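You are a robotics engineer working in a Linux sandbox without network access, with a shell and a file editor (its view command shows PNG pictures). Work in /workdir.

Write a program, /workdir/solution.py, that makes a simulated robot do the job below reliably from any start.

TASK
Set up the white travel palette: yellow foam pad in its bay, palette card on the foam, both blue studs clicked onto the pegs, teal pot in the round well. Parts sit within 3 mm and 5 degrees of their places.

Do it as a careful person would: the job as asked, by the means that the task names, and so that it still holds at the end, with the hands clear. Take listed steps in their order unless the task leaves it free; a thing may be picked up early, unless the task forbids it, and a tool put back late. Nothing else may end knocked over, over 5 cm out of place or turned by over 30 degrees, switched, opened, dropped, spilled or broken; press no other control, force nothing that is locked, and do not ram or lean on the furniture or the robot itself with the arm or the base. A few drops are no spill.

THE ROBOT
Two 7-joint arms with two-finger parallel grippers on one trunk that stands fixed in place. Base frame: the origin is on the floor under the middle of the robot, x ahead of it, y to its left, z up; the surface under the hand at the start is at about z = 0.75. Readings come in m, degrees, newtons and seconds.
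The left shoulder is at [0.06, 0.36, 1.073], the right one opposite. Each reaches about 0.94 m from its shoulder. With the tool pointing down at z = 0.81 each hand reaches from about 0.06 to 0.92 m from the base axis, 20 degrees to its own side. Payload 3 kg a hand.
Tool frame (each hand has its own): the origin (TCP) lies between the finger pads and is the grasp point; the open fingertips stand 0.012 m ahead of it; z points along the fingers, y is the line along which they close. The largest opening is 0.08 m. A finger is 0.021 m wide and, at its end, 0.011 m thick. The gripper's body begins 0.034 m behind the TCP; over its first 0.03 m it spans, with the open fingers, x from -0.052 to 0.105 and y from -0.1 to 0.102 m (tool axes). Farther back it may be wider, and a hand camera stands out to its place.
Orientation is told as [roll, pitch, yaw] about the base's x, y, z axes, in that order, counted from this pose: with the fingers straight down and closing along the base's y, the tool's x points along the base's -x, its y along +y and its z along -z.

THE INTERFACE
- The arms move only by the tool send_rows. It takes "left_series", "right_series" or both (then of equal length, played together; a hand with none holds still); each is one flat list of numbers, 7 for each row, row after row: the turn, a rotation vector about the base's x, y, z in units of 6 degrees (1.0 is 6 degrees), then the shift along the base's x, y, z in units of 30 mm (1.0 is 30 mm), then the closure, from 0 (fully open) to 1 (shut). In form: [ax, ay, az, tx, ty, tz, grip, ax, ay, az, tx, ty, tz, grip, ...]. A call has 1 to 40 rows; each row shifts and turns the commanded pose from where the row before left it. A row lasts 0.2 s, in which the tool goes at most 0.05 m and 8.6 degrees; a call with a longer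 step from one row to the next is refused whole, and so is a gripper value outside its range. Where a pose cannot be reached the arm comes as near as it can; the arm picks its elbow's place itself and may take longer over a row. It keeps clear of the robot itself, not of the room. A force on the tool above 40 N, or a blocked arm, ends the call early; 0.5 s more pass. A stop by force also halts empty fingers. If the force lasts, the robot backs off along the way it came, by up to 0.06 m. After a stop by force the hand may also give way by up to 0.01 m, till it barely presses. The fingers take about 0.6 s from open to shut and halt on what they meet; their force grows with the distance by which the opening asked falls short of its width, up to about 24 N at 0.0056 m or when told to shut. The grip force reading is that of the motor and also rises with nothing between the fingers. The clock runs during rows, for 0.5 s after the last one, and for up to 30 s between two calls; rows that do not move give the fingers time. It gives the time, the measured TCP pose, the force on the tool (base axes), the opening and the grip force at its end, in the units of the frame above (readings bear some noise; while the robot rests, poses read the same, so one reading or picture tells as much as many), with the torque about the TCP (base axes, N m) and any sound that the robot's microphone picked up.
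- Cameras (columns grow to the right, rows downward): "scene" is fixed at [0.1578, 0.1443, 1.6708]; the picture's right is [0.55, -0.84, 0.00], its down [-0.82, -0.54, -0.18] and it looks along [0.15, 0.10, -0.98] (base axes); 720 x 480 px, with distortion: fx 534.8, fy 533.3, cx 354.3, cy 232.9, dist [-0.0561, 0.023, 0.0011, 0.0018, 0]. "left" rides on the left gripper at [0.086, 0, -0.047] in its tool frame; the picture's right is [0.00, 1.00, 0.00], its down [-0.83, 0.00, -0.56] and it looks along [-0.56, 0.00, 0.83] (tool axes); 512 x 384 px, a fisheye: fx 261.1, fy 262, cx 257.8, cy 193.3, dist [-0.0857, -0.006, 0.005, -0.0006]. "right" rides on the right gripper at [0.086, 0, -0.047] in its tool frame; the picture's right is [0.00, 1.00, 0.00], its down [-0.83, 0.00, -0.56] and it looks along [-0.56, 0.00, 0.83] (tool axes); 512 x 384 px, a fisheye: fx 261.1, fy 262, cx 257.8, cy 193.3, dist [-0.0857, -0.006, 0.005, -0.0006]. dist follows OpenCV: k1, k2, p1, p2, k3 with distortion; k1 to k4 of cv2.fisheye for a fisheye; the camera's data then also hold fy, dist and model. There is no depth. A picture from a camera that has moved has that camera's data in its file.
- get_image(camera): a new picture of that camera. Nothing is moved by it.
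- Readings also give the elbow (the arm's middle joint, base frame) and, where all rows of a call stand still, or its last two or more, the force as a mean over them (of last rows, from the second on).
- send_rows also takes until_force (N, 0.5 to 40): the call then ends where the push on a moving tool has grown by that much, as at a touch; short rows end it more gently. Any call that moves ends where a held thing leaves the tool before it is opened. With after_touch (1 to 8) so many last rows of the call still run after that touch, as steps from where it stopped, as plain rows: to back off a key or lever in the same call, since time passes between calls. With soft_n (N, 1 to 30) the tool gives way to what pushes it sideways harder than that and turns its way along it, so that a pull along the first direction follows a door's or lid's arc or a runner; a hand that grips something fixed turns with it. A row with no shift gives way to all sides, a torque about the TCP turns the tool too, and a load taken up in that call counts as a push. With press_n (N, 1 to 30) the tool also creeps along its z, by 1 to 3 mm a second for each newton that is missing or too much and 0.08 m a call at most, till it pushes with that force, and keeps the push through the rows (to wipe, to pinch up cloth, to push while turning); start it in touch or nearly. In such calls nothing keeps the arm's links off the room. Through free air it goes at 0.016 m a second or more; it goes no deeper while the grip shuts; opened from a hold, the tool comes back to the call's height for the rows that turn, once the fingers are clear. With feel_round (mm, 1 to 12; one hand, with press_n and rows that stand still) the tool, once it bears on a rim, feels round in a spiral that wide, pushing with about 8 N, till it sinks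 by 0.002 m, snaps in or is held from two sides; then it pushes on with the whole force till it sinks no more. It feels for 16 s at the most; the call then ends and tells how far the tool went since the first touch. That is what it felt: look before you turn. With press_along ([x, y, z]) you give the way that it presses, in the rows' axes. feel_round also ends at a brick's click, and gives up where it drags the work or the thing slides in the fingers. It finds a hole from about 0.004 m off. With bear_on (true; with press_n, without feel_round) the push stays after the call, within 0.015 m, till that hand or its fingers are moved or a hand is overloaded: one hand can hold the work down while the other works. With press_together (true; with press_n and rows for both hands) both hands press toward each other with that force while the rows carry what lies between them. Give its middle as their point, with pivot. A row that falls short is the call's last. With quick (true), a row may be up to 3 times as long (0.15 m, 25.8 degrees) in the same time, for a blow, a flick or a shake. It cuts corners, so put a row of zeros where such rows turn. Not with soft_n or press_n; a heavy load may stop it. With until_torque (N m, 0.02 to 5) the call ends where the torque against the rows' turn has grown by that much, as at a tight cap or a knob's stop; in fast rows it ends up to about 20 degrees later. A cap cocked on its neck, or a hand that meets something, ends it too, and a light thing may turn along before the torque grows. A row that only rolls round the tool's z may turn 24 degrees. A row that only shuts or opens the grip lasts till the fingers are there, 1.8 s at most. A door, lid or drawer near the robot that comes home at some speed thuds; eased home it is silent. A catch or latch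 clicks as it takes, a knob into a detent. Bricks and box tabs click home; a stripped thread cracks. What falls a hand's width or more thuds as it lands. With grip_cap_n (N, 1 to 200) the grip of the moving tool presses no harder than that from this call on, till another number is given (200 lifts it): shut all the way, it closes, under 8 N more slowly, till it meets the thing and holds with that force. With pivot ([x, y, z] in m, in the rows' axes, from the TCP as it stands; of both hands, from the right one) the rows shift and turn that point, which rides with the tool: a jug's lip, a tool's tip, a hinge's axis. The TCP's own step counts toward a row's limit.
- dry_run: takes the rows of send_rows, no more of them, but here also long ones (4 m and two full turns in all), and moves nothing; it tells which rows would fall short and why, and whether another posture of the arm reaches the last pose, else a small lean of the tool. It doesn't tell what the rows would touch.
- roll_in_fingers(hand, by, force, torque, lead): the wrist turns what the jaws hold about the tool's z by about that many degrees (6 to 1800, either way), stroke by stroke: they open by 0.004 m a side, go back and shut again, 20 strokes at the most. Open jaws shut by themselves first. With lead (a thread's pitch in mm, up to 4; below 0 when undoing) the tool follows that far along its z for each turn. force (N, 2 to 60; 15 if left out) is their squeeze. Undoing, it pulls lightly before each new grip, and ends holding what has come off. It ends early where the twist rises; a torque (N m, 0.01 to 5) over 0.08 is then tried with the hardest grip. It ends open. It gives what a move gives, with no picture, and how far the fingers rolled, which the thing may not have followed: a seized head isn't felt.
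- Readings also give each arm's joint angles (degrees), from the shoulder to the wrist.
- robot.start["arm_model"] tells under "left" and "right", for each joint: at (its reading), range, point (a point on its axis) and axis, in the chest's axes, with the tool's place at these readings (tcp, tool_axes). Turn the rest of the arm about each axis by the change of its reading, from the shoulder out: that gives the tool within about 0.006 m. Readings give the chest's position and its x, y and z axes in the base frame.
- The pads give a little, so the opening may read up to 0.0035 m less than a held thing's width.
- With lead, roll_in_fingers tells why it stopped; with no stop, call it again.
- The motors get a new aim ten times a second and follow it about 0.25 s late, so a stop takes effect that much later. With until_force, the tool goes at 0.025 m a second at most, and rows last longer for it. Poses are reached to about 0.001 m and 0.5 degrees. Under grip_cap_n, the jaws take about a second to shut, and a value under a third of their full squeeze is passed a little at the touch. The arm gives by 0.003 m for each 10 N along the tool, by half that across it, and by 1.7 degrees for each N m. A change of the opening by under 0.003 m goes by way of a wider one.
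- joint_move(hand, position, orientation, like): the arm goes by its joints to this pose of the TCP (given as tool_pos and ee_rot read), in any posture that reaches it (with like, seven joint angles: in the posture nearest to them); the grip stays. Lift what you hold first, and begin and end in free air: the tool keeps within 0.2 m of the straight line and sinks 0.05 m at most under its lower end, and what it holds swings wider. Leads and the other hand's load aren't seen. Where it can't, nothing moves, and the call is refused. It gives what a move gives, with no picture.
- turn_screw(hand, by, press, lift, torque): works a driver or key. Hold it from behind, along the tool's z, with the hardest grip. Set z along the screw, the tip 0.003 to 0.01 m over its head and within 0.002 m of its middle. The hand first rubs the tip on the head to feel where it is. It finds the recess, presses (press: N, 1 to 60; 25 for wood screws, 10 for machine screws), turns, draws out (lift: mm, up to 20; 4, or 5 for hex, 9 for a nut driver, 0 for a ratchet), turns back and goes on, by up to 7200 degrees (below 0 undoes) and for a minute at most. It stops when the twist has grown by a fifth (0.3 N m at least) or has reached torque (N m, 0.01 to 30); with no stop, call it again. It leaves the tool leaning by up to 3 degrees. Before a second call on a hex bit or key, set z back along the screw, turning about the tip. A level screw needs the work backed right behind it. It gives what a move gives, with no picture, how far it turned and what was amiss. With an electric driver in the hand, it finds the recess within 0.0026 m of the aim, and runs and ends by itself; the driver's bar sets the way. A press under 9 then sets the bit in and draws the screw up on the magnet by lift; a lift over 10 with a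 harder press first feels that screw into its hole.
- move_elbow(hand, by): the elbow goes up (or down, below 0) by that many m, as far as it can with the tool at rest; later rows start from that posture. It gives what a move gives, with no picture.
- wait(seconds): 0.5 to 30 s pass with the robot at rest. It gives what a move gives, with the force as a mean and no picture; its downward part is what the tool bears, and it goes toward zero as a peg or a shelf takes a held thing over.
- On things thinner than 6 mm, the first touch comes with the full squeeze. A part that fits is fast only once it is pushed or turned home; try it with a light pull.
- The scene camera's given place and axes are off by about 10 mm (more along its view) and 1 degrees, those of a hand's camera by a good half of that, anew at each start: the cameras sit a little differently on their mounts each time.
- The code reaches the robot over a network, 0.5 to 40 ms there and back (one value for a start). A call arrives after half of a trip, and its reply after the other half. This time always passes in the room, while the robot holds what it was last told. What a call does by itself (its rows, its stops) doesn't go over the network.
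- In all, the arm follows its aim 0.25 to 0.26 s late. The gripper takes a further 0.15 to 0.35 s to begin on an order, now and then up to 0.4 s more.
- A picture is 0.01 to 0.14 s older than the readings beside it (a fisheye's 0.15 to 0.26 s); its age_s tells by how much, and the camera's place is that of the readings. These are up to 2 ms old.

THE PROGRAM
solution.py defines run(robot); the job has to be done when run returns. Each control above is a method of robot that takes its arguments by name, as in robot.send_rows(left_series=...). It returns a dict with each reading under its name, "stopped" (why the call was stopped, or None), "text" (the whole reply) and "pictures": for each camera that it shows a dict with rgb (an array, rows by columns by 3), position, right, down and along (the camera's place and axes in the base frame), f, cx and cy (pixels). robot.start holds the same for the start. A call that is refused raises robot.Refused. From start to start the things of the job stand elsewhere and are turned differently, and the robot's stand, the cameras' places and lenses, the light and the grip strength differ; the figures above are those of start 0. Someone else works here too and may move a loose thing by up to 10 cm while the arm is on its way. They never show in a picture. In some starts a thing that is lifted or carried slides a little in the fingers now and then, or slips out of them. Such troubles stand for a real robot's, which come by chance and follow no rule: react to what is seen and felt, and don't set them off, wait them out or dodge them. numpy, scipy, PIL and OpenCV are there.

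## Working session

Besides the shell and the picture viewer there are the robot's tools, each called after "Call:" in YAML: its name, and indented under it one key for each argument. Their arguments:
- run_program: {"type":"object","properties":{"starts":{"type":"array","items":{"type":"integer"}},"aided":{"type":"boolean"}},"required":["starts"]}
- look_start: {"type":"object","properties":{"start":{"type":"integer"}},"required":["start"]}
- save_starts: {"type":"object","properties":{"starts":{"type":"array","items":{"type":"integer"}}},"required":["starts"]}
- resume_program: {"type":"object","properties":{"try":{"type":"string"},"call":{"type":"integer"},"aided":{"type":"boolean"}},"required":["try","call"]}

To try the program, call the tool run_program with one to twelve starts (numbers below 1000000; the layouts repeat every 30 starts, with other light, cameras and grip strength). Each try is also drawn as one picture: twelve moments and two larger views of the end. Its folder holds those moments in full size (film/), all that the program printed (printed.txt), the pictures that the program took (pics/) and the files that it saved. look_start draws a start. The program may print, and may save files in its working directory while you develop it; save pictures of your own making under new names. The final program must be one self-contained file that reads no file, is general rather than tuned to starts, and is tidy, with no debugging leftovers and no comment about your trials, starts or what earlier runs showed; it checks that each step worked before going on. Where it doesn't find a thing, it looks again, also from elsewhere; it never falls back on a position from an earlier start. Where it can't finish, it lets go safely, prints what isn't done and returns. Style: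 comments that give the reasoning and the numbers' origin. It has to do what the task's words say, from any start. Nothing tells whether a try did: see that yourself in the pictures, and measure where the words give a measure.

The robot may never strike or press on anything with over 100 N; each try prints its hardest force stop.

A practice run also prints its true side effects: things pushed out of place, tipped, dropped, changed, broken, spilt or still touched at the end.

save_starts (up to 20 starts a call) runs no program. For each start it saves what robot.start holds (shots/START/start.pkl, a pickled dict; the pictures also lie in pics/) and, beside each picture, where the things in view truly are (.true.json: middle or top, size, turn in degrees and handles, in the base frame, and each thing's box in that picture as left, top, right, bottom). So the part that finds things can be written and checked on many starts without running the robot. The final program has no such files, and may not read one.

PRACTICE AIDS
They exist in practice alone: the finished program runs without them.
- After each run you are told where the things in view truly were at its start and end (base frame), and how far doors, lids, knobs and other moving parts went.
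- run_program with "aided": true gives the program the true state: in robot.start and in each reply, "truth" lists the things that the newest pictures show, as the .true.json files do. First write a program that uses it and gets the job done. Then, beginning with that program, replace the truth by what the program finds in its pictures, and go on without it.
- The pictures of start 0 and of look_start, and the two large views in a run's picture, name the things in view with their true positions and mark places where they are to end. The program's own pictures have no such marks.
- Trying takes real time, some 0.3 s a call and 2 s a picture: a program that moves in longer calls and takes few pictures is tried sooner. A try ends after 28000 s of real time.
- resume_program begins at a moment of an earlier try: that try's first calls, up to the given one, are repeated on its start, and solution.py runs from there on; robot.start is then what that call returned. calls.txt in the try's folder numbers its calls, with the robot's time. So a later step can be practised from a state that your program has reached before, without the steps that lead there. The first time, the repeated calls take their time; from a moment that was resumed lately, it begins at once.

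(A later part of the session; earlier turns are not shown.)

```bash
cd /workdir && cat src/20_sight.py
```

```text
# ---------------------------------------------------------------- shapes

def oblong(length, width, count=14):
    """Points round a rectangle, and their outward normals."""
    points, normals = [], []
    for n, across, reach in (((0, 1), length, width), ((0, -1), length, width),
                             ((1, 0), width, length), ((-1, 0), width, length)):
        steps = np.linspace(-0.44, 0.44, round(count * np.sqrt(across / width)))
        points += [(n[0] * reach / 2 + n[1] * s * across, n[1] * reach / 2 + n[0] * s * across, 0) for s in steps]
        normals += [(*n, 0)] * len(steps)
    return np.array(points, float), np.array(normals, float)


def circle(diameter, count=40):
    normals = np.array([along(a) for a in np.arange(count) * 360 / count])
    return normals * diameter / 2, normals


def lattice(length, width, spacing):
    """Points that cover a rectangle out to its edges."""
    x, y = np.meshgrid(*(np.linspace(-s / 2, s / 2, int(np.ceil(s / spacing)) + 1) for s in (length, width)))
    return np.c_[x.ravel(), y.ravel(), 0 * x.ravel()]


def crossing(eye, points, height):
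    """Where the rays from the eye to the points reach that height: x, y and the share of the way."""
    share = (height - eye[2]) / np.minimum(points[..., 2] - eye[2], -1e-6)
    return (*(eye[k] + share * (points[..., k] - eye[k]) for k in (0, 1)), share)


class Kind:
    """An upright box or cylinder of one colour; its frame lies in the middle of its underside."""

    def __init__(self, name, colour, length, width, height, is_round=False):
        self.name, self.colour, self.is_round = name, colour, is_round
        self.length, self.width, self.height = length * MM, width * MM, height * MM
        self.outline = circle(self.width) if is_round else oblong(self.length, self.width)

    def covers(self, x, y, margin=0.0):
        if self.is_round:
            return np.hypot(x, y) < self.width / 2 + margin
        return (abs(x) < self.length / 2 + margin) & (abs(y) < self.width / 2 + margin)

    def top(self, x, y, margin):
        """Its height as an obstacle."""
        return np.where(self.covers(x, y, margin), self.height, -np.inf)

    def hides(self, eye, points):
        """Whether it lies between the eye and the points."""
        hidden = False
        for height in np.linspace(self.height, 0, 4 if self.is_round else 1):
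            x, y, share = crossing(eye, points, height)
            hidden = hidden | ((share < 1) & self.covers(x, y, 3 * MM))
        return hidden

    def edges(self, eye):
        """Colours that end at an edge, its points, its normals and, unless it is level, its
        direction, as seen from `eye`. Under the lamp a box's sides look as dark as the
        bench, so it ends at its top."""
        points, normals = self.outline
        yield (self.colour,), points + UP * self.height, normals


class Palette(Kind):
    def top(self, x, y, margin):
        top = super().top(x, y, margin)
        top = np.where(BAY.covers(x - BAY_X, y, -margin), BAY_FLOOR, top)
        top = np.where(WELL.covers(x - WELL_X, y, -margin), WELL_FLOOR, top)
        return np.where(np.min([np.hypot(x - u, y) for u in PEG_X], axis=0) < 3 * MM + margin, PEG_TOP, top)


class Backdrop(Kind):
    def hides(self, eye, points):
        """The palette as it hides the card's edges: white on white has none, whether the card
        lies before or behind it. Over the foam in the bay they show."""
        x, y, _ = crossing(eye, points, self.height)
        return self.covers(x, y, 2 * MM) & ~BAY.covers(x - BAY_X, y, -MM)


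class Well(Kind):
    def edges(self, eye):
        """A hole: the light side of its edge is the outer one."""
        points, normals = self.outline
        yield ("white",), points, -normals


class Foam(Kind):
    def edges(self, eye):
        """Under the lamp its side may look light or dark, so a side in view counts only from close
        by, in the hand's shadow, where it is yellow down to its foot. Glare may turn the top white."""
        points, normals = self.outline
        far = np.sum((eye - points) * normals, axis=1) < 0.015 * eye[2]
        yield ("yellow", "white"), points[far] + UP * self.height, normals[far]
        if eye[2] < 0.11:
            yield ("yellow",), points[~far] + UP * MM, normals[~far]    # the edge is rounded by 1 mm


class Cup(Kind):
    """A cylinder with an opening in one end, in any attitude."""

    def __init__(self, name, colours, width, height, inset, bore, open_end):
        super().__init__(name, colours[0], width, width, height, True)
        self.colours, self.inset, self.bore, self.open_end = colours, inset * MM, bore * MM, open_end

    def edges(self, eye):
        """Its outline: the rims where just one of their two faces is in view, and the wall
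        between them. Rounded rims make it look smaller by the inset."""
        points, normals = circle(self.width - 2 * self.inset)
        eye = eye - UP * self.height / 2
        wall = np.sum((eye - points) * normals, axis=1) > 0
        for end in (-1, 1):
            edge = wall != (end * eye[2] > self.height / 2)
            rim = points + UP * (self.height + end * (self.height - self.inset)) / 2
            yield self.colours, rim[edge], normals[edge] + end * UP
        heights = np.linspace(0, self.height, int(self.height * np.sin(np.radians(slope(unit(eye)))) / 0.002))[1:-1]
        for flank in np.flatnonzero(wall != np.roll(wall, 1)):
            yield self.colours, points[flank] + np.outer(heights, UP), normals[flank] + 0 * heights[:, None], UP
        if self.open_end * unit(eye - self.open_end * UP * self.height / 2)[2] > 0.15:
            points, normals = circle(self.bore, int(self.bore / MM) + 10)
            yield ("light", "dark"), points + UP * self.height * (self.open_end > 0), -normals


class Pot(Kind):
    def edges(self, eye):
        """While it stands, its glossy wall mirrors the bench, and only the lip shows clean edges."""
        points, normals = self.outline
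        far = normals @ unit(eye) < 0.1
        yield ("teal",), points[far] + UP * self.height, normals[far]
        yield ("white",), points - 2.6 * MM * normals + UP * self.height, -normals


class Rest(Kind):
    """The wooden pad rest: two rails 8 mm wide, 72 mm apart, and a bar between them."""

    def covers(self, x, y, margin=0.0):
        rail = abs(abs(y) - 36 * MM) < 4 * MM + margin
        return super().covers(x, y, margin) & (rail | (abs(x) < 8 * MM + margin))

    def edges(self, eye):
        points, normals = oblong(self.length, 8 * MM, 4)
        for side in (-1, 1):
            rail = points + [0, side * 36 * MM, self.height]
            far = np.sum((eye - rail) * normals, axis=1) < 0
            yield ("wood",), rail[far], normals[far]


class Lid(Kind):
    def top(self, x, y, margin):
        """A tray with a 3 mm floor and wall; its faint colour places it only to about 2 mm."""
        margin += 2 * MM
        return np.where(self.covers(x, y, -3 * MM - margin), 3 * MM, super().top(x, y, margin))


# Sizes in mm, measured in calibrated close views; the palette's heights also by touch.
PALETTE = Palette("palette", "white", 204, 74, 14.5)
BACKDROP = Backdrop("palette", "white", 204, 74, 14.5)
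BAY = Kind("bay", "white", 118, 57.4, 0)
WELL = Well("well", "white", 34.6, 34.6, 0, True)
FOAM = Foam("foam pad", "yellow", 115, 55, 6)
CARD = Kind("card", "white", 114, 54, 0.6)
STUD = Cup("stud", ("blue",), 24, 14, inset=0.55, bore=6.6, open_end=-1)
POT = Pot("pot", "teal", 32, 32, 30, True)
TUMBLED_POT = Cup("pot", ("teal", "dark"), 32, 30, inset=0.5, bore=26.8, open_end=1)
REST = Rest("pad rest", "wood", 124, 80, 14)
LID = Lid("lid", "olive", 308, 212, 12)
MAT = Kind("cutting mat", "green", 270, 200, 3)

# In the palette's frame, whose x points toward the well; SEATS tells where each part's underside belongs.
BAY_X, WELL_X, PEG_X = -22.3 * MM, 78.7 * MM, (-86.8 * MM, 42.2 * MM)
BAY_FLOOR, WELL_FLOOR, PEG_TOP = 8 * MM, 6 * MM, 23 * MM
SEATS = {
    "foam pad in its bay": (FOAM, (BAY_X, 0, BAY_FLOOR)),
    "card on the foam": (CARD, (BAY_X, 0, BAY_FLOOR + FOAM.height)),
    "stud on the outer peg": (STUD, (PEG_X[0], 0, 15 * MM)),
    "stud on the inner peg": (STUD, (PEG_X[1], 0, 15 * MM)),
    "pot in the well": (POT, (WELL_X, 0, WELL_FLOOR)),
}


class Thing:
    """A kind at a pose. `match` is the share of its outline that the pictures bore out."""

    def __init__(self, kind, p, R=np.eye(3), match=0.0):
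        self.kind, self.p, self.R, self.match = kind, np.array(p, float), R, match

    def at(self, points):
        return np.asarray(points) @ self.R.T + self.p

    def local(self, points):
        return (points - self.p) @ self.R

    def moved(self, change):
        """Shifted (m) and turned (radians) in its own frame."""
        return Thing(self.kind, self.at(change[:3]), self.R @ Rot.from_rotvec(change[3:6]).as_matrix())

    def upside_down(self):
        return self.moved([0, 0, self.kind.height, np.pi, 0, 0])

    def inside(self, frame):
        """The same thing, given in another thing's frame."""
        return Thing(self.kind, frame.local(self.p), frame.R.T @ self.R, self.match)

    def carried_by(self, frame):
        """The reverse of `inside`."""
        return Thing(self.kind, frame.at(self.p), frame.R @ self.R, self.match)

    def top(self, points, margin=0.0):
        """The height of its top over or under the points; -inf beside it."""
        if self.kind.is_round and self.tilt > 25:           # tumbled: the drum that encloses it
            reach = np.hypot(self.kind.width, self.kind.height) / 2
            rise = (self.kind.height * abs(self.R[2, 2]) + self.kind.width * np.hypot(*self.R[2, :2])) / 2
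            return np.where(np.linalg.norm((points - self.middle) * FLAT, axis=-1) < reach + margin, self.middle[2] + rise, -np.inf)
        local = self.local(points)
        rise = (self.kind.height - local[..., 2]) / max(self.R[2, 2], 0.3)
        x, y, _ = np.moveaxis(local + rise[..., None] * self.R[2], -1, 0)
        return points[..., 2] + rise + self.kind.top(x, y, margin) - self.kind.height

    def hides(self, eye, points):
        return self.kind.hides(self.local(eye), self.local(points))

    @property
    def tilt(self):
        return np.degrees(np.arccos(np.clip(self.R[2, 2], -1, 1)))

    @property
    def middle(self):
        return self.at(UP * self.kind.height / 2)


# ---------------------------------------------------------------- pictures

class Eye:
    """The hand camera: its lens, and its mount in the tool frame."""

    def __init__(self, robot, arm):
        self.robot, self.arm = robot, arm
        picture = robot.start["pictures"]["left"]
        self.focal = np.array([picture["f"], picture["fy"]])
        self.centre = np.array([picture["cx"], picture["cy"]])
        self.lens = np.r_[picture["dist"][::-1], 1.0]
        axes = Rot.from_matrix(np.array([picture[k] for k in ("right", "down", "along")]).T).as_matrix()
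        self.mount = Thing(None, (picture["position"] - arm.p) @ arm.R, arm.R.T @ axes)
        self.cast = np.zeros(2)     # log green/red and green/blue of the bare bench

    def look(self):
        return View(self, self.robot.get_image(camera="left")["pictures"]["left"]["rgb"])

    def balance(self, views, bare):
        """Take the colour cast from points on the bench."""
        pixels = [view.project(bare) for view in views]
        r, g, b = np.log(np.vstack([sample(view.rgb, px[None])[0, view.shows(bare, px)]
                                    for view, px in zip(views, pixels)]) + 8).T
        self.cast = np.median([g - r, g - b], axis=1)


class View:
    """A picture with the tool pose that it was taken from."""

    def __init__(self, eye, rgb):
        self.eye, self.rgb = eye, rgb.astype(np.float32)
        self.tool, self.opening = Thing(None, eye.arm.p, eye.arm.R), eye.arm.width
        self.load = eye.arm.held and eye.arm.held.carried_by(self.tool)
        self.layers, self.grids = {}, {}

    @property
    def place(self):
        return self.tool.at(self.eye.mount.p)

    def project(self, points, mount=None):
        c = (mount or self.eye.mount).local(self.tool.local(points))
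        r = np.hypot(c[..., 0], c[..., 1]) + 1e-12
        angle = np.minimum(np.arctan2(r, c[..., 2]), 1.5)
        bent = angle * np.polyval(self.eye.lens, angle ** 2)
        return c[..., :2] * (bent / r)[..., None] * self.eye.focal + self.eye.centre

    def shows(self, points, pixels):
        """Whether points lie in the lens's circle and are not behind the fingers or their load."""
        off_axis = np.linalg.norm((pixels - self.eye.centre) / self.eye.focal, axis=-1)
        ray = self.tool.local(points) - self.eye.mount.p
        share = (self.eye.mount.p[0] - FINGER / 2) / np.maximum(-ray[..., 0], 1e-6)
        _, y, z = np.moveaxis(self.eye.mount.p + share[..., None] * ray, -1, 0)
        between = (abs(y) < self.opening / 2 - 0.5 * MM) & (z > -20 * MM)
        shown = (off_axis < 0.95) & (pixels[..., 1] > 4) & ((share > 1) | (z > TIP + 2 * MM) | between)
        return shown & ~self.load.hides(self.place, points) if self.load else shown

    def grid(self, height):
        """The pixels of the grid's cells at that height, and which of them are well in view."""
        if height not in self.grids:
            points = GRID + height * UP
            pixels = self.project(points)
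            self.grids[height] = pixels, self.shows(points, pixels) & (unit(self.place - points)[..., 2] > 0.45)
        return self.grids[height]

    def layer(self, colour):
        """How surely each pixel has that colour."""
        if colour not in self.layers:
            logs = np.log(cv2.GaussianBlur(self.rgb, (0, 0), 2 if colour in ("olive", "bare") else 0.8) + 8)
            self.layers[colour] = np.float32(colour_share(colour, *logs.transpose(2, 0, 1), self.eye.cast))
        return self.layers[colour]


def ramp(x, zero, one):
    return np.clip((x - zero) / (one - zero), 0, 1)


def colour_share(colour, r, g, b, cast):
    """Colours from the logarithms of the channels, whose differences hold in shadow too.

    Measured (green, yellow) against the bench: stud (0.8, -0.33), pot (0.75, 0),
    cutting mat (0.57, 0.14), lid (0.08, 0), wood (-0.06, 0.21), foam (0, 0.65)."""
    green, yellow = g - r - cast[0], g - b - cast[1]
    if colour == "white":
        return np.minimum(np.minimum(r, g), b) / 0.8
    if colour in ("light", "dark"):
        return g / (0.8 if colour == "light" else -0.8)
    if colour == "yellow":
        # Glare clips the foam, which undoes the cast; this mix is blind to warm light and wood.
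        return ramp(g - b + 1.5 * np.minimum(g - r, 0), 0.08, 0.3) * ramp(g - r, 0.25, 0.12)
    if colour == "blue":
        return ramp(green, 0.08, 0.35) * ramp(-yellow - 0.15 * green, 0, 0.08)
    if colour == "teal":
        return ramp(green, 0.1, 0.35) * ramp(abs(yellow + 0.05 * green) - 0.12 * green, 0.05, 0)
    if colour == "wood":
        return ramp(yellow, 0.05, 0.15) * ramp(yellow + 2 * green, 0.4, 0.25)
    if colour == "bare":
        return ramp(abs(yellow + 1.5 * green), 0.12, 0.06) * ramp(yellow, 0.15, 0.07)
    if colour == "olive":
        return ramp(yellow + 1.5 * green, 0.03, 0.1) * ramp(np.hypot(green, yellow), 0.3, 0.2)
    return ramp(green, 0.2, 0.35) * ramp(yellow, -0.1, 0)


def sample(image, pixels):
    maps = np.float32(pixels).reshape(len(pixels), -1, 2)
    values = cv2.remap(image, maps, None, cv2.INTER_LINEAR, borderMode=cv2.BORDER_REPLICATE)
    return values.reshape(pixels.shape[:-1] + image.shape[2:])


def find_edges(thing, view, reach, others):
    """Search `reach` pixels to either side of the thing's outline for the step in its colour.

    Gives the outline's points, the pixels found for them, the outward directions there, and
    how many points were in sight."""
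    found, in_sight = [], 0
    spacing = max(reach / 12, 0.25)
    offsets = np.arange(-reach - 12 * spacing, reach + 12.1 * spacing, spacing)
    for colours, points, normals, *course in thing.kind.edges(thing.local(view.place)):
        if len(points) == 0:
            continue
        pixels, ahead, beyond = (view.project(thing.at(points + 1e-4 * step))
                                 for step in (0, course[0] if course else np.cross(UP, normals), normals))
        tangent = unit(ahead - pixels)
        outward = tangent[:, ::-1] * [1, -1]
        outward *= np.sign(np.sum(outward * (beyond - pixels), axis=1))[:, None]
        lines = (pixels[:, None, None] + outward[:, None, None] * offsets[:, None, None]
                 + tangent[:, None, None] * [[-1], [0], [1]])
        profiles = np.array([sample(view.layer(c), lines).mean(axis=2) for c in colours[:1 if reach > 6 else 2]])
        span = 6 if reach <= 3 else 3
        strength = fall = np.max(np.roll(profiles, span, axis=2) - np.roll(profiles, -span, axis=2), axis=0)
        if reach <= 3:
            # At the last, the raw channels place the edge: blur leaves their steepest point where it is.
            rise = gaussian_filter1d(sample(view.rgb, lines).mean(axis=2), 3, axis=1, order=1)
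            strength = np.linalg.norm(rise, axis=2) * ramp(fall, 0.1, 0.25)
        best = 12 + np.argmax((strength * np.exp(-0.2 * (offsets / reach) ** 2))[:, 12:-12], axis=1)
        seen = view.shows(thing.at(points), pixels)
        for other in others:
            seen &= ~other.hides(view.place, thing.at(points))
        good = seen & (fall[np.arange(len(best)), best] > 0.25) & (abs(offsets[best]) < reach - spacing / 2)
        burnt_out = sample(view.rgb, lines[:, 6:-6, 1]).min(axis=(1, 2)) > 225
        in_sight += np.sum(good | (seen & ~burnt_out))
        found.append((points[good], (pixels + outward * offsets[best, None])[good], outward[good]))
    return (*map(np.concatenate, zip(*found)), in_sight)


def fit(thing, views, freedom, reaches=(20, 12, 6, 3, 3), others=(), mount_freedom=(0,) * 6):
    """Move the thing till its outline lies on the edges in all the views.

    A freedom is the likely size of a change (3 shifts in mm, 3 turns in degrees, in the
    thing's own frame); 0 holds that one fixed. `others` are things that may hide it.
    The camera's mount can be fitted along with it."""
    eye = views[0].eye
    to_si = np.repeat([MM, np.radians(1)], 3)
    scale = np.r_[freedom * to_si, mount_freedom * to_si, 0.4]  # last: pixels by which edges bloom
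    free = np.flatnonzero(scale)
    start, mount, x = thing, eye.mount, np.zeros(len(free))

    def unpack(x):
        change = np.zeros(13)
        change[free] = x * scale[free]
        return start.moved(change), mount.moved(change[6:]), change[12]

    def misses(x):
        thing, mount, bloom = unpack(x)
        return np.concatenate([np.sum((view.project(thing.at(points), mount) - pixels) * outward, axis=1) + bloom
                               for view, (points, pixels, outward, _) in zip(views, edges)])

    for reach in reaches:
        edges = [find_edges(thing, view, reach, others) for view in views]
        for noise in reach * np.array([0.8, 0.4, 0.2, 0.15]):
            # Gauss-Newton, with Cauchy weights against the edges of other things.
            miss = misses(x)
            slopes = np.array([misses(x + step) - miss for step in np.eye(len(x)) * 1e-4]) * 1e4
            weighted = slopes / (noise ** 2 + miss ** 2)
            x = x - np.linalg.solve(weighted @ slopes.T + np.eye(len(x)), weighted @ miss + x)
        thing, eye.mount, _ = unpack(x)
    # A thing that is mostly out of sight does not count as seen.
    hits, in_sight = np.sum(abs(misses(x)) < 1.2), sum(e[3] for e in edges)
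    thing.match = hits / max(in_sight, 0.6 * len(thing.kind.outline[0]))
    thing.evidence = hits - (in_sight - hits) / 3
    return thing


def fit_tumbled(guess, views, others):
    """Fit a round part whatever way it lies, from a first guess at each of 13 directions of its
    axis. The outline is the same either way up, so its opening has to tell the ends apart."""
    kind = TUMBLED_POT if guess.kind is POT else guess.kind
    attitudes = [np.eye(3)] + [turn(along(yaw), tilt) for tilt, span in ((45, 360), (90, 180)) for yaw in range(0, span, 45)]
    fits = [fit(Thing(kind, guess.middle - R[:, 2] * kind.height / 2, R), views, (8, 8, 8, 25, 25, 0), (16, 8, 4, 3), others)
            for R in attitudes]
    fits += [fit(t.upside_down(), views, (2, 2, 2, 5, 5, 0), (4, 3), others) for t in fits]
    best = max(fits, key=lambda t: t.evidence)
    return Thing(guess.kind, best.p, best.R, best.match)


# All that the arm can reach, from above.
CELL = 2.5 * MM
GRID = np.stack(np.meshgrid(np.arange(0.1, 1.2, CELL), np.arange(-0.4, 0.9, CELL), 0.0, indexing="ij"), -1)[:, :, 0]


def cell_of(points):
    """The index of the points' cells in the grid."""
    index = np.clip(np.round((points - GRID[0, 0])[..., :2] / CELL), 0, np.array(GRID.shape[:2]) - 1)
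    return tuple(np.moveaxis(index.astype(int), -1, 0))


def grown(mask, distance):
    """A mask of the grid, widened all round by that distance, or shrunk if that is negative."""
    size = 2 * round(abs(distance) / CELL) + 1
    disc = cv2.getStructuringElement(cv2.MORPH_ELLIPSE, (size, size))
    return (cv2.dilate if distance > 0 else cv2.erode)(np.uint8(mask), disc) > 0


def plan(views, colour, height):
    """The colour's share in each cell of the grid at that height; NaN where fewer than two
    views show it. The median over the views removes glare and what stands at another height.
    Glare may bleach the foam in most views, so for yellow the best one counts; there, the
    cream card reaches 0.2."""
    stack = []
    for view in views:
        pixels, seen = view.grid(height)
        share = sample(view.layer(colour), pixels)
        if colour == "white":
            # Exposure varies, so white means much lighter than the bench within 6 cm.
            lit = np.where(seen, cv2.blur(share, (3, 3)), np.float32(99))
            share = ramp(share - cv2.morphologyEx(lit, cv2.MORPH_OPEN, np.ones((49, 49))), 0.3, 0.8)
        stack.append(np.where(seen, share, np.nan))
    count = np.sum(~np.isnan(stack), axis=0)
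    median = np.take_along_axis(np.sort(stack, axis=0), np.where(count > 2, count // 2, 0)[None], 0)[0]
    share = ramp(np.fmax.reduce(stack), 0.3, 0.7) if colour == "yellow" else median
    return np.where(count >= min(2, len(views)), share, np.nan)


def candidates(kind, shares, bench):
    """Poses, best first, at which the kind's footprint has its colour and the surround has not."""
    stride, surround = (2, 0.03) if kind.width > 0.1 else (1, 0.012)
    shares, cell = np.float32(np.nan_to_num(shares - 0.5))[::stride, ::stride], CELL * stride
    reach = np.ceil((np.hypot(kind.length, kind.width) / 2 + 1.5 * surround) / cell)
    x, y = np.mgrid[-reach:reach + 1, -reach:reach + 1] * cell
    best, best_yaw = np.zeros_like(shares), np.zeros_like(shares)
    for yaw in [0] if kind.is_round else np.arange(0, 180, 0.8 / kind.length):
        c, s, _ = along(yaw)
        inside = kind.covers(c * x + s * y, c * y - s * x)
        ring = kind.covers(c * x + s * y, c * y - s * x, surround) & ~inside
        score = cv2.filter2D(shares, -1, np.float32(inside / inside.sum() - ring / ring.sum()))
        best_yaw[score > best] = yaw
        best = np.maximum(best, score)
    things = []
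    while len(things) < 4 and best.max() > 0.28:
        peak = np.unravel_index(best.argmax(), best.shape)
        things.append(Thing(kind, GRID[::stride, ::stride][peak] + bench * UP, turn(UP, best_yaw[peak]), best[peak]))
        cv2.circle(best, (int(peak[1]), int(peak[0])), int(0.7 * kind.width / cell), 0, -1)
    return things
```

```bash
cd /workdir && cat src/30_bench.py
```

```text
# ---------------------------------------------------------------- the bench

class Stuck(Exception):
    """The job cannot go on."""


class Lost(Exception):
    """A thing is not where it was thought to be, on the bench or in the fingers."""


LYING = (15, 15, 10, 15, 12, 15)        # a sheet may lean on anything
STANDING = (8, 8, 6, 12, 12, 0)
ON_BENCH = (15, 15, 0, 0, 0, 10)
FREEDOM = {FOAM: LYING, CARD: LYING, STUD: STANDING, POT: STANDING, REST: ON_BENCH, LID: ON_BENCH}
HALF_TURN = np.array([0, 0, 0, 0, 0, np.pi])
MOUNT = (8, 8, 12, 1, 1, 1)             # how far the camera may sit from its given place
# True things match 0.8 to 1 (pot and rest, with their fine edges, 0.55 up); clutter under 0.6 (0.25).
LEAST_MATCH = {FOAM: 0.65, CARD: 0.7, STUD: 0.6, POT: 0.42, REST: 0.5, LID: 0.35}


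def sure(thing):
    """A tumbled pot shows mostly its wall, whose reflections break up the outline."""
    return thing.match >= (0.3 if thing.kind is POT and thing.tilt > 25 else LEAST_MATCH[thing.kind])


class Bench:
    """Finds the things on the bench, and keeps what is known of them."""

    def __init__(self, arm, eye):
        self.arm, self.eye = arm, eye
        self.level = BENCH
        self.palette = None
        self.things = []                # all but the palette and what is seated in it
        self.seated = {}                # seat name: the part, in the palette's frame
        self.bare = self.hull = None    # masks of the grid: the bare bench, and all of its top
        self.relief = 0 * GRID[..., 2]  # heights of the models on the cutting mat

    def views(self, wishes, slant=23.0):
        """A picture for each (target, yaw counted from the arm's bearing, distance)."""
        arm, views = self.arm, []
        arm.right_elbow()
        for target, yaw, distance in wishes:
            pose = viewpoint(target, bearing(target - SHOULDER) + yaw, distance, slant)
            before = arm.aim_p, arm.aim_R
            if pose and not arm.travel(*pose) and arm.stopped:
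                arm.travel(*before)     # something is in the way
            elif pose:
                views.append(self.eye.look())
        if not views:
            raise Lost("no view is in reach")
        return views

    def in_turn(self, wishes):
        """Begin at the end that needs less turning of the wrist."""
        now = twist(self.arm.p, self.arm.R)
        return wishes if abs(wishes[0][1] - now) < abs(wishes[-1][1] - now) else wishes[::-1]

    def find_palette(self, around=None):
        """Look over the bench from one place after another, or round one place from all sides,
        till the palette's whole outline shows: three of its sides also fit on the big wet
        palette. If a sheet lies across it, the best likeness has to do."""
        if around is None:
            wishes = product((0, -90), ((0.55, 0.2), (0.4, 0.25), (0.7, 0.1), (0.55, 0.5), (0.5, -0.1)))
        else:
            wishes = product((0, -90, -170), [around[:2]])
        best, whole = None, len(PALETTE.outline[0])
        for yaw, (x, y) in wishes:
            views = self.views([(np.array([x, y, self.level]), yaw, 0.33)])
            shares = np.fmax(*(plan(views, colour, self.level + PALETTE.height) for colour in ("white", "yellow")))
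            for guess in candidates(PALETTE, shares, self.level):
                # Its height is left free, as the camera's mount may not be known yet.
                found = fit(guess, views, (15, 15, 15, 0, 0, 8))
                likely = abs(found.p[2] - self.level) < 0.03 and (around is None or np.linalg.norm(found.p - around) < 0.16)
                if likely and found.evidence > (best.evidence if best else 0.4 * whole):
                    best = found
            if best and best.evidence > 0.77 * whole:
                break
        if best is None:
            raise Stuck("the palette is not to be seen")
        return Thing(PALETTE, best.p * FLAT + self.level * UP, best.R)

    def calibrate(self):
        """Fit the palette and the camera's mount together, then feel for the bench's height.

        The views differ in yaw, aim and distance; without that, errors of the mount would
        pass for a shifted or turned palette."""
        for _ in range(3):
            given = self.eye.mount
            guess = self.find_palette()
            close = self.views([(guess.at([u, 0, 0.01]), yaw, distance) for u, yaw, distance in
                                ((0.03, 70, 0.15), (-0.04, 0, 0.13), (0, -80, 0.19), (0.04, -170, 0.13))])
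            self.palette = fit(guess, close, ON_BENCH, (24, 24, 12, 6, 3), mount_freedom=MOUNT)
            wide = self.overview(0.1)
            self.palette = fit(self.palette, close + wide, ON_BENCH, (6, 3, 3), mount_freedom=MOUNT)
            if self.palette.match > 0.85:
                break
            self.eye.mount = given      # it was moved between the views, or it is not the palette
        else:
            raise Stuck("the camera cannot be calibrated on the palette")
        self.eye.balance(close + wide, self.palette.at(oblong(0.26, 0.13, 40)[0]))
        self.orient_palette(close)
        self.survey(wide, close)

        change = self.feel_bench()
        self.level += change
        for thing in self.things + [self.palette]:
            thing.p[2] += change
        self.palette = fit(self.palette, close + wide, ON_BENCH, (12, 6, 3, 3), mount_freedom=MOUNT)

    def feel_bench(self):
        """How far the bench is above its supposed height. Something may have been put on the
        chosen place meanwhile, so an unexpected reading is checked at other places."""
        heights = []
        for spot in islice(self.free_spots(STUD), 3):
            heights.append(self.feel(spot.p, self.easiest(spot)))
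            if abs(heights[-1]) < 2 * MM:
                break
            self.bare &= spot.top(GRID, 0.04) < 0
        if not heights:
            raise Stuck("there is no bare place to feel the bench")
        return min(heights, key=abs)

    def orient_palette(self, views):
        """Its outline is the same either way round; the well's edge tells the ends apart."""
        def well_match(palette):
            well = Thing(WELL, palette.at([WELL_X, 0, PALETTE.height]))
            return fit(well, views, (0.5, 0.5, 0, 0, 0, 0), (3,)).match

        self.palette = max(self.palette, self.palette.moved(HALF_TURN), key=well_match)

    def overview(self, ahead):
        """Three places along the bench, each seen from both sides, since the lamp's glare
        blinds one of the two."""
        targets = [self.palette.p + [ahead, y, 0] for y in (-0.18, 0.05, 0.28)]
        wishes = [(t, -170, 0.32) for t in targets] + [(t + [0.04, 0, 0], 0, 0.32) for t in targets[::-1]]
        return self.views(self.in_turn(wishes), slant=20)

    def survey(self, wide, close):
        """Find all the things anew: in the overview, or else in the close views of the palette."""
        self.bare = plan(wide, "bare", self.level + 0.01) > 0.4
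        # The bench top is the hull of its largest bare patch; the floor is wood like the rest.
        patches = cv2.findContours(np.uint8(grown(self.bare, -5 * MM)), cv2.RETR_EXTERNAL, cv2.CHAIN_APPROX_SIMPLE)[0]
        hull = cv2.convexHull(max(patches, key=cv2.contourArea))
        self.hull = cv2.fillConvexPoly(np.zeros(self.bare.shape, np.uint8), hull, 1) > 0
        lids = [t for t in self.things if t.kind is LID]
        self.things = []
        in_reach = grown(self.hull, 0.05) & (radius(GRID) < 0.92)
        for kind, count in ((FOAM, 1), (CARD, 1), (STUD, 2), (POT, 1)):
            self.find(kind, count, wide, 0.0, in_reach)
            self.find(kind, count, close, 7 * MM, self.palette.top(GRID, 0.06) > 0)
            if not self.known(FOAM) and kind is FOAM:
                self.find_bleached_foam(wide, in_reach)
        self.find(REST, 1, wide, 0.0, grown(self.hull, 5 * MM))
        lids += candidates(LID, self.shares(LID, wide, 0.0), self.level)
        lids = [fit(guess, wide, ON_BENCH, (16, 12, 8, 5), self.things) for guess in lids]
        self.things += sorted(filter(sure, lids), key=lambda t: t.match)[-1:]
        self.map_mat(wide)

    def find_bleached_foam(self, wide, region):
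        """In strong glare the foam is as white as the card in all of the overview. From close by,
        where the hand shades it, it is yellow again."""
        for sheet in candidates(CARD, np.where(region, self.shares(CARD, wide, 0.0), 0), self.level)[:2]:
            if not self.known(FOAM):
                self.find(FOAM, 1, self.close_views(sheet), 0.0, region)

    def shares(self, kind, views, base):
        """The plan of a kind's colour, for one that lies about `base` above the bench."""
        height = self.level + base + (POT.height if kind is POT else 0.01)
        shares = plan(views, kind.colour, height)
        if kind is CARD:
            # White tells nothing on the palette, except where it hides the foam in the bay.
            shares[self.palette.top(GRID, 4 * MM) > 0] = np.nan
            for foam in self.parts(FOAM, seated=True):
                bay = foam.top(GRID, -2 * MM) > 0
                shares[bay] = 1 - plan(views, FOAM.colour, foam.middle[2])[bay]
        if kind is REST:                # its rails are narrow, unlike the wood of floor and shelves
            shares[grown(grown(shares > 0.5, -18 * MM), 25 * MM)] = 0
        if kind in (CARD, REST, LID):
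            for sheet in self.parts(FOAM) + self.parts(CARD):
                shares[sheet.top(GRID, 3 * MM) > 0] = np.nan
        return shares

    def find(self, kind, count, views, base, region):
        """Add the best things of the kind that the views show in the region, till all are known."""
        if len(self.known(kind)) >= count:
            return
        found = []
        for guess in candidates(kind, np.where(region, self.shares(kind, views, base), 0), self.level):
            if kind is not REST:
                guess = self.rested(guess, [self.palette] + self.seated_parts())
            if kind in (FOAM, CARD):
                guess.p[2] = max(guess.p[2], self.level + 5 * MM)
            reaches = (20, 12, 6, 3, 3) if kind in (FOAM, CARD) or base else (8, 5, 3)
            found.append(fit(guess, views, FREEDOM[kind], reaches, self.screens(guess)))
        if kind.is_round and sum(map(sure, found)) + len(self.known(kind)) < count:
            found = [t if sure(t) else fit_tumbled(t, views, self.screens(t)) for t in found]
        for thing in sorted(filter(sure, found), key=lambda t: -t.match):
            # Under glare the foam looks like the card, so nothing may be found twice.
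            twice = any(np.linalg.norm(t.at(UP * t.kind.height) - thing.at(UP * kind.height)) < (0.02 if t.kind is kind else 0.003)
                        for t in self.known(kind) + self.parts(FOAM))
            if not twice and len(self.known(kind)) < count and -5 * MM < thing.middle[2] - self.level < 0.05:
                self.things.append(thing)

    def map_mat(self, views):
        """Whatever else is not green on the cutting mat is a model. Those on its front half
        are up to 37 mm tall, those behind up to 72 mm."""
        green = plan(views, MAT.colour, self.level + 0.01)
        for mat in candidates(MAT, green, self.level)[:1]:
            models = (mat.top(GRID, -12 * MM) > 0) & ~(green > 0.3)
            for thing in self.things + [self.palette]:
                models &= thing.top(GRID, 8 * MM) < 0
            models = grown(grown(models, -5 * MM), 15 * MM)
            self.relief = models * np.where(GRID[..., 0] > mat.p[0], 75 * MM, 40 * MM)
            self.things.append(mat)

    def parts(self, kind, seated=False):
        return [t for t in (self.seated_parts() if seated else self.things) if t.kind is kind]

    def known(self, kind):
        return self.parts(kind) + self.parts(kind, seated=True)

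    def screens(self, thing):
        """What may hide the thing's edges."""
        kinds = (FOAM, CARD, STUD, POT, REST, PALETTE) if thing.kind.is_round else (FOAM, CARD)
        things = [t for t in self.things + [self.palette] + self.parts(STUD, seated=True) if t.kind in kinds and t is not thing]
        return things + [Thing(BACKDROP, self.palette.p, self.palette.R)] * (thing.kind is CARD)

    def seated_parts(self):
        return [part.carried_by(self.palette) for part in self.seated.values()]

    def palette_stays(self, view):
        """Whether a view from close by still shows white within the palette's outline and darker
        bench outside it. That tells a shove of 1 cm, but it is no measurement."""
        points, normals = PALETTE.outline
        far = np.sum((self.palette.local(view.place) - points) * normals, axis=1) < 0
        inner = self.palette.at(points - 4 * MM * normals + UP * PALETTE.height)
        outer = self.palette.at(points + 7 * MM * normals + np.outer(far, UP * PALETTE.height))
        seen = True
        for ring in (inner, outer):
            seen &= view.shows(ring, view.project(ring))
            for stud in self.parts(STUD, seated=True):
                seen &= ~stud.hides(view.place, ring)
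        step = sample(view.layer("white"), view.project(inner)) - sample(view.layer("white"), view.project(outer))
        sides = [seen & (normals @ along(yaw) > 0.5) for yaw in (0, 90, 180, 270)]
        return not any(np.sum(side & (step < 0.15)) > max(np.sum(side) / 3, 2) for side in sides)

    def follow_palette(self):
        """Measure anew where the palette is; gives the views. Shoved along its length, it still
        matches 0.62 at the old place, so less than 0.75 counts only after a search."""
        for least in (0.75, 0.55, 0.55):
            views = self.views(self.in_turn([(self.palette.at([u, 0, 0.01]), yaw, 0.16)
                                             for u, yaw in ((0.02, 50), (-0.02, -50), (0, -170))]))
            found = fit(self.palette, views, ON_BENCH, (12, 6, 3, 3), self.things + self.seated_parts())
            if found.match > least:
                self.palette = found
                return views
            old, self.palette = self.palette, self.find_palette(self.palette.p)
            if old.R[:, 0] @ self.palette.R[:, 0] < 0:      # a shove does not turn it half round
                self.palette = self.palette.moved(HALF_TURN)
        raise Stuck("the palette cannot be made out")

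    def inspect(self):
        """Look where the palette is now and which parts are seated in it; gives the views."""
        views = self.follow_palette()
        # The card hides the foam; 4 mm off its place, it would bare the edge of this lattice.
        bay = self.palette.at(lattice(0.106, 0.046, 5 * MM) + SEATS["card on the foam"][1])
        yellow = np.mean(np.max([sample(view.layer("yellow"), view.project(bay)) for view in views], axis=0) > 0.65)
        before, self.seated = self.seated, {}
        popped, self.arm.popped = self.arm.popped, False
        for name, (kind, place) in reversed(SEATS.items()):
            possible = {FOAM: yellow > 0.5, CARD: "foam pad in its bay" in before and yellow < 0.03}.get(kind, True)
            if name in before and (kind is FOAM or (kind is CARD and yellow < 0.3)):
                self.seated[name] = before[name]            # sunk in the bay, a sheet stays as it is
            elif possible:
                part = self.seated_part(Thing(kind, place).carried_by(self.palette), views)
                if part and ((name in before and not popped) or self.is_home(part)):
                    self.seated[name] = part.inside(self.palette)
                    self.things = [t for t in self.things if t.kind is not kind or np.linalg.norm(t.p - part.p) > 0.015]
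        return views

    def seated_part(self, seat, views):
        """The part, if it sits in that seat."""
        kind = seat.kind
        above = [t for t in self.seated_parts() if t.p[2] > seat.p[2] and not kind.is_round]
        freedom = {FOAM: (3, 3, 2, 2, 2, 3), CARD: (2, 2, 0, 0, 0, 2)}.get(kind, (2, 2, 2, 0, 0, 0))
        part = fit(seat, views, freedom, (6, 3, 3), above)
        error = part.inside(seat)
        # The lamp burns out half of the thin gap round the seated card.
        if part.match < {CARD: 0.25, FOAM: 0.5}.get(kind, LEAST_MATCH[kind]):
            return None
        # The task allows 3 mm and 5 degrees; the pictures are good to 0.5 mm and 1 degree.
        if np.linalg.norm(error.p * FLAT) > 2.5 * MM or abs(bearing(error.R[:, 0])) > 4 or error.p[2] > 4 * MM:
            return None
        return Thing(kind, seat.at(error.p * FLAT), seat.R @ turn(UP, bearing(error.R[:, 0])), part.match)

    def is_home(self, part):
        """Heights show poorly, so they are felt, to 0.5 mm. With an edge on the rim, the foam's
        middle stands 3.2 mm too high. A stud pops off at a pull of just 3 N, as when the fingers
        let go of it, and then stands 1 mm high; the touch is firm enough to click it on again."""
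        force = {FOAM: 3, STUD: 8}.get(part.kind)
        return not force or abs(self.feel(part.at(UP * part.kind.height), self.easiest(part), force)) < MM

    def feel(self, point, R, force=3):
        """Touch down with the fingertips at the point; how far above it they met something.
        They come slowly from above the tallest loose thing."""
        arm = self.arm
        arm.jaws(4 * MM)
        arm.travel(point * FLAT + (self.level + POT.height + TIP + 0.012) * UP, R)
        arm.touch(point + (TIP - 0.02) * UP - arm.p, force)
        height = arm.p[2] - TIP - point[2]
        arm.rise(0.04)
        arm.jaws(OPEN)
        return height

    def close_views(self, thing):
        return self.views(self.in_turn([(thing.middle, yaw, 0.15) for yaw in (50, -70, -180)]))

    def close_up(self, thing):
        """The thing as three close views show it now."""
        self.things.remove(thing)
        views = self.close_views(thing)
        screens, supports = self.screens(thing), self.everything()
        found = fit(thing, views, FREEDOM[thing.kind], others=screens)
        if thing.kind is STUD or (thing.kind is POT and (found.match < 0.6 or found.tilt > 25)):
            found = fit_tumbled(found if sure(found) else thing, views, screens)
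        if found.tilt < 40:
            # What it rests on gives its height and slope better than the pictures do, if they agree.
            resting = self.rested(found, supports)
            check = fit(resting, views, (3, 3, 2, 0, 0, 0 if thing.kind.is_round else 2), (6, 3, 3), screens)
            rise = check.inside(resting).p[2]
            if check.match > found.match - 0.08 and abs(rise) < 2.2 * MM:
                found = Thing(thing.kind, check.at(-rise * UP), check.R, check.match)
        if not sure(found):
            raise Lost
        self.things.append(found)
        return found

    def rested(self, thing, supports):
        """The thing at the same place, lying on the supports: on that face of their convex
        hull which is under its middle."""
        kind = thing.kind
        points = lattice(kind.length, kind.width, 1.5 * MM)
        points = points[kind.covers(points[:, 0], points[:, 1], 0.01 * MM)] @ thing.R.T
        points[:, 2] = self.top(thing.p + points, supports)
        faces = ConvexHull(np.vstack([points, -UP])).equations
        *normal, offset = min(faces[faces[:, 2] > 0.2], key=lambda face: -face[3] / face[2])
        tip = Rot.align_vectors([normal], [thing.R[:, 2]])[0].as_matrix()
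        return Thing(kind, thing.p * FLAT - offset / normal[2] * UP, tip @ thing.R, thing.match)

    def everything(self, but=None):
        return [t for t in self.things + [self.palette] + self.seated_parts() if t is not but]

    def top(self, points, things, margin=0.0):
        """The height of the bench, or of the things on it, at the points."""
        return np.maximum(np.max([t.top(points, margin) for t in things], axis=0), self.level)

    def clearance(self, points, but=None, margin=1.5 * MM):
        """How far the lowest of the points (last axis but one) is above all that is known."""
        top = np.maximum(self.top(points, self.everything(but), margin), self.level + self.relief[cell_of(points)])
        return np.min(points[..., 2] - top, axis=-1)

    def amid(self, points):
        """Whether the points lie within the span of the things, and so cannot be off the bench's edge."""
        span = np.vstack([t.at(t.kind.outline[0]) for t in self.everything()])[:, :2]
        return np.all((points[..., :2] > span.min(axis=0)) & (points[..., :2] < span.max(axis=0)))

    def easiest(self, spot):
        """Upright tool axes that close across the spot, the way round that suits the wrist."""
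        middle = bearing(spot.p - SHOULDER) - 45
        return upright(middle + wrap(bearing(spot.R[:, 0]) - middle, 180))

    def free_spots(self, kind):
        """Bare places in easy reach with room for such a part and the fingers beside it,
        the nearest to the palette first."""
        part = lattice(kind.length + 0.03, kind.width + 0.03, 4 * MM)
        hand = hand_points(kind.width + 0.024, kind.width)
        cells = GRID[::6, ::6][self.bare[::6, ::6]] + self.level * UP
        cells = cells[(radius(cells) > 0.34) & (radius(cells) < 0.765)]
        for cell in sorted(cells, key=lambda c: np.linalg.norm(c - self.palette.p)):
            for yaw in (90, 0, 60, 120, 30, 150):
                spot = Thing(kind, cell, turn(UP, yaw))
                room = np.vstack([spot.at(part), Thing(None, cell + TIP * UP, self.easiest(spot)).at(hand)])
                floor = room[room[:, 2] < self.level + MM]
                if np.mean(self.bare[cell_of(floor)]) > 0.97 and self.amid(floor) and self.clearance(room, margin=4 * MM) > -0.1 * MM:
                    yield spot
                    break
```

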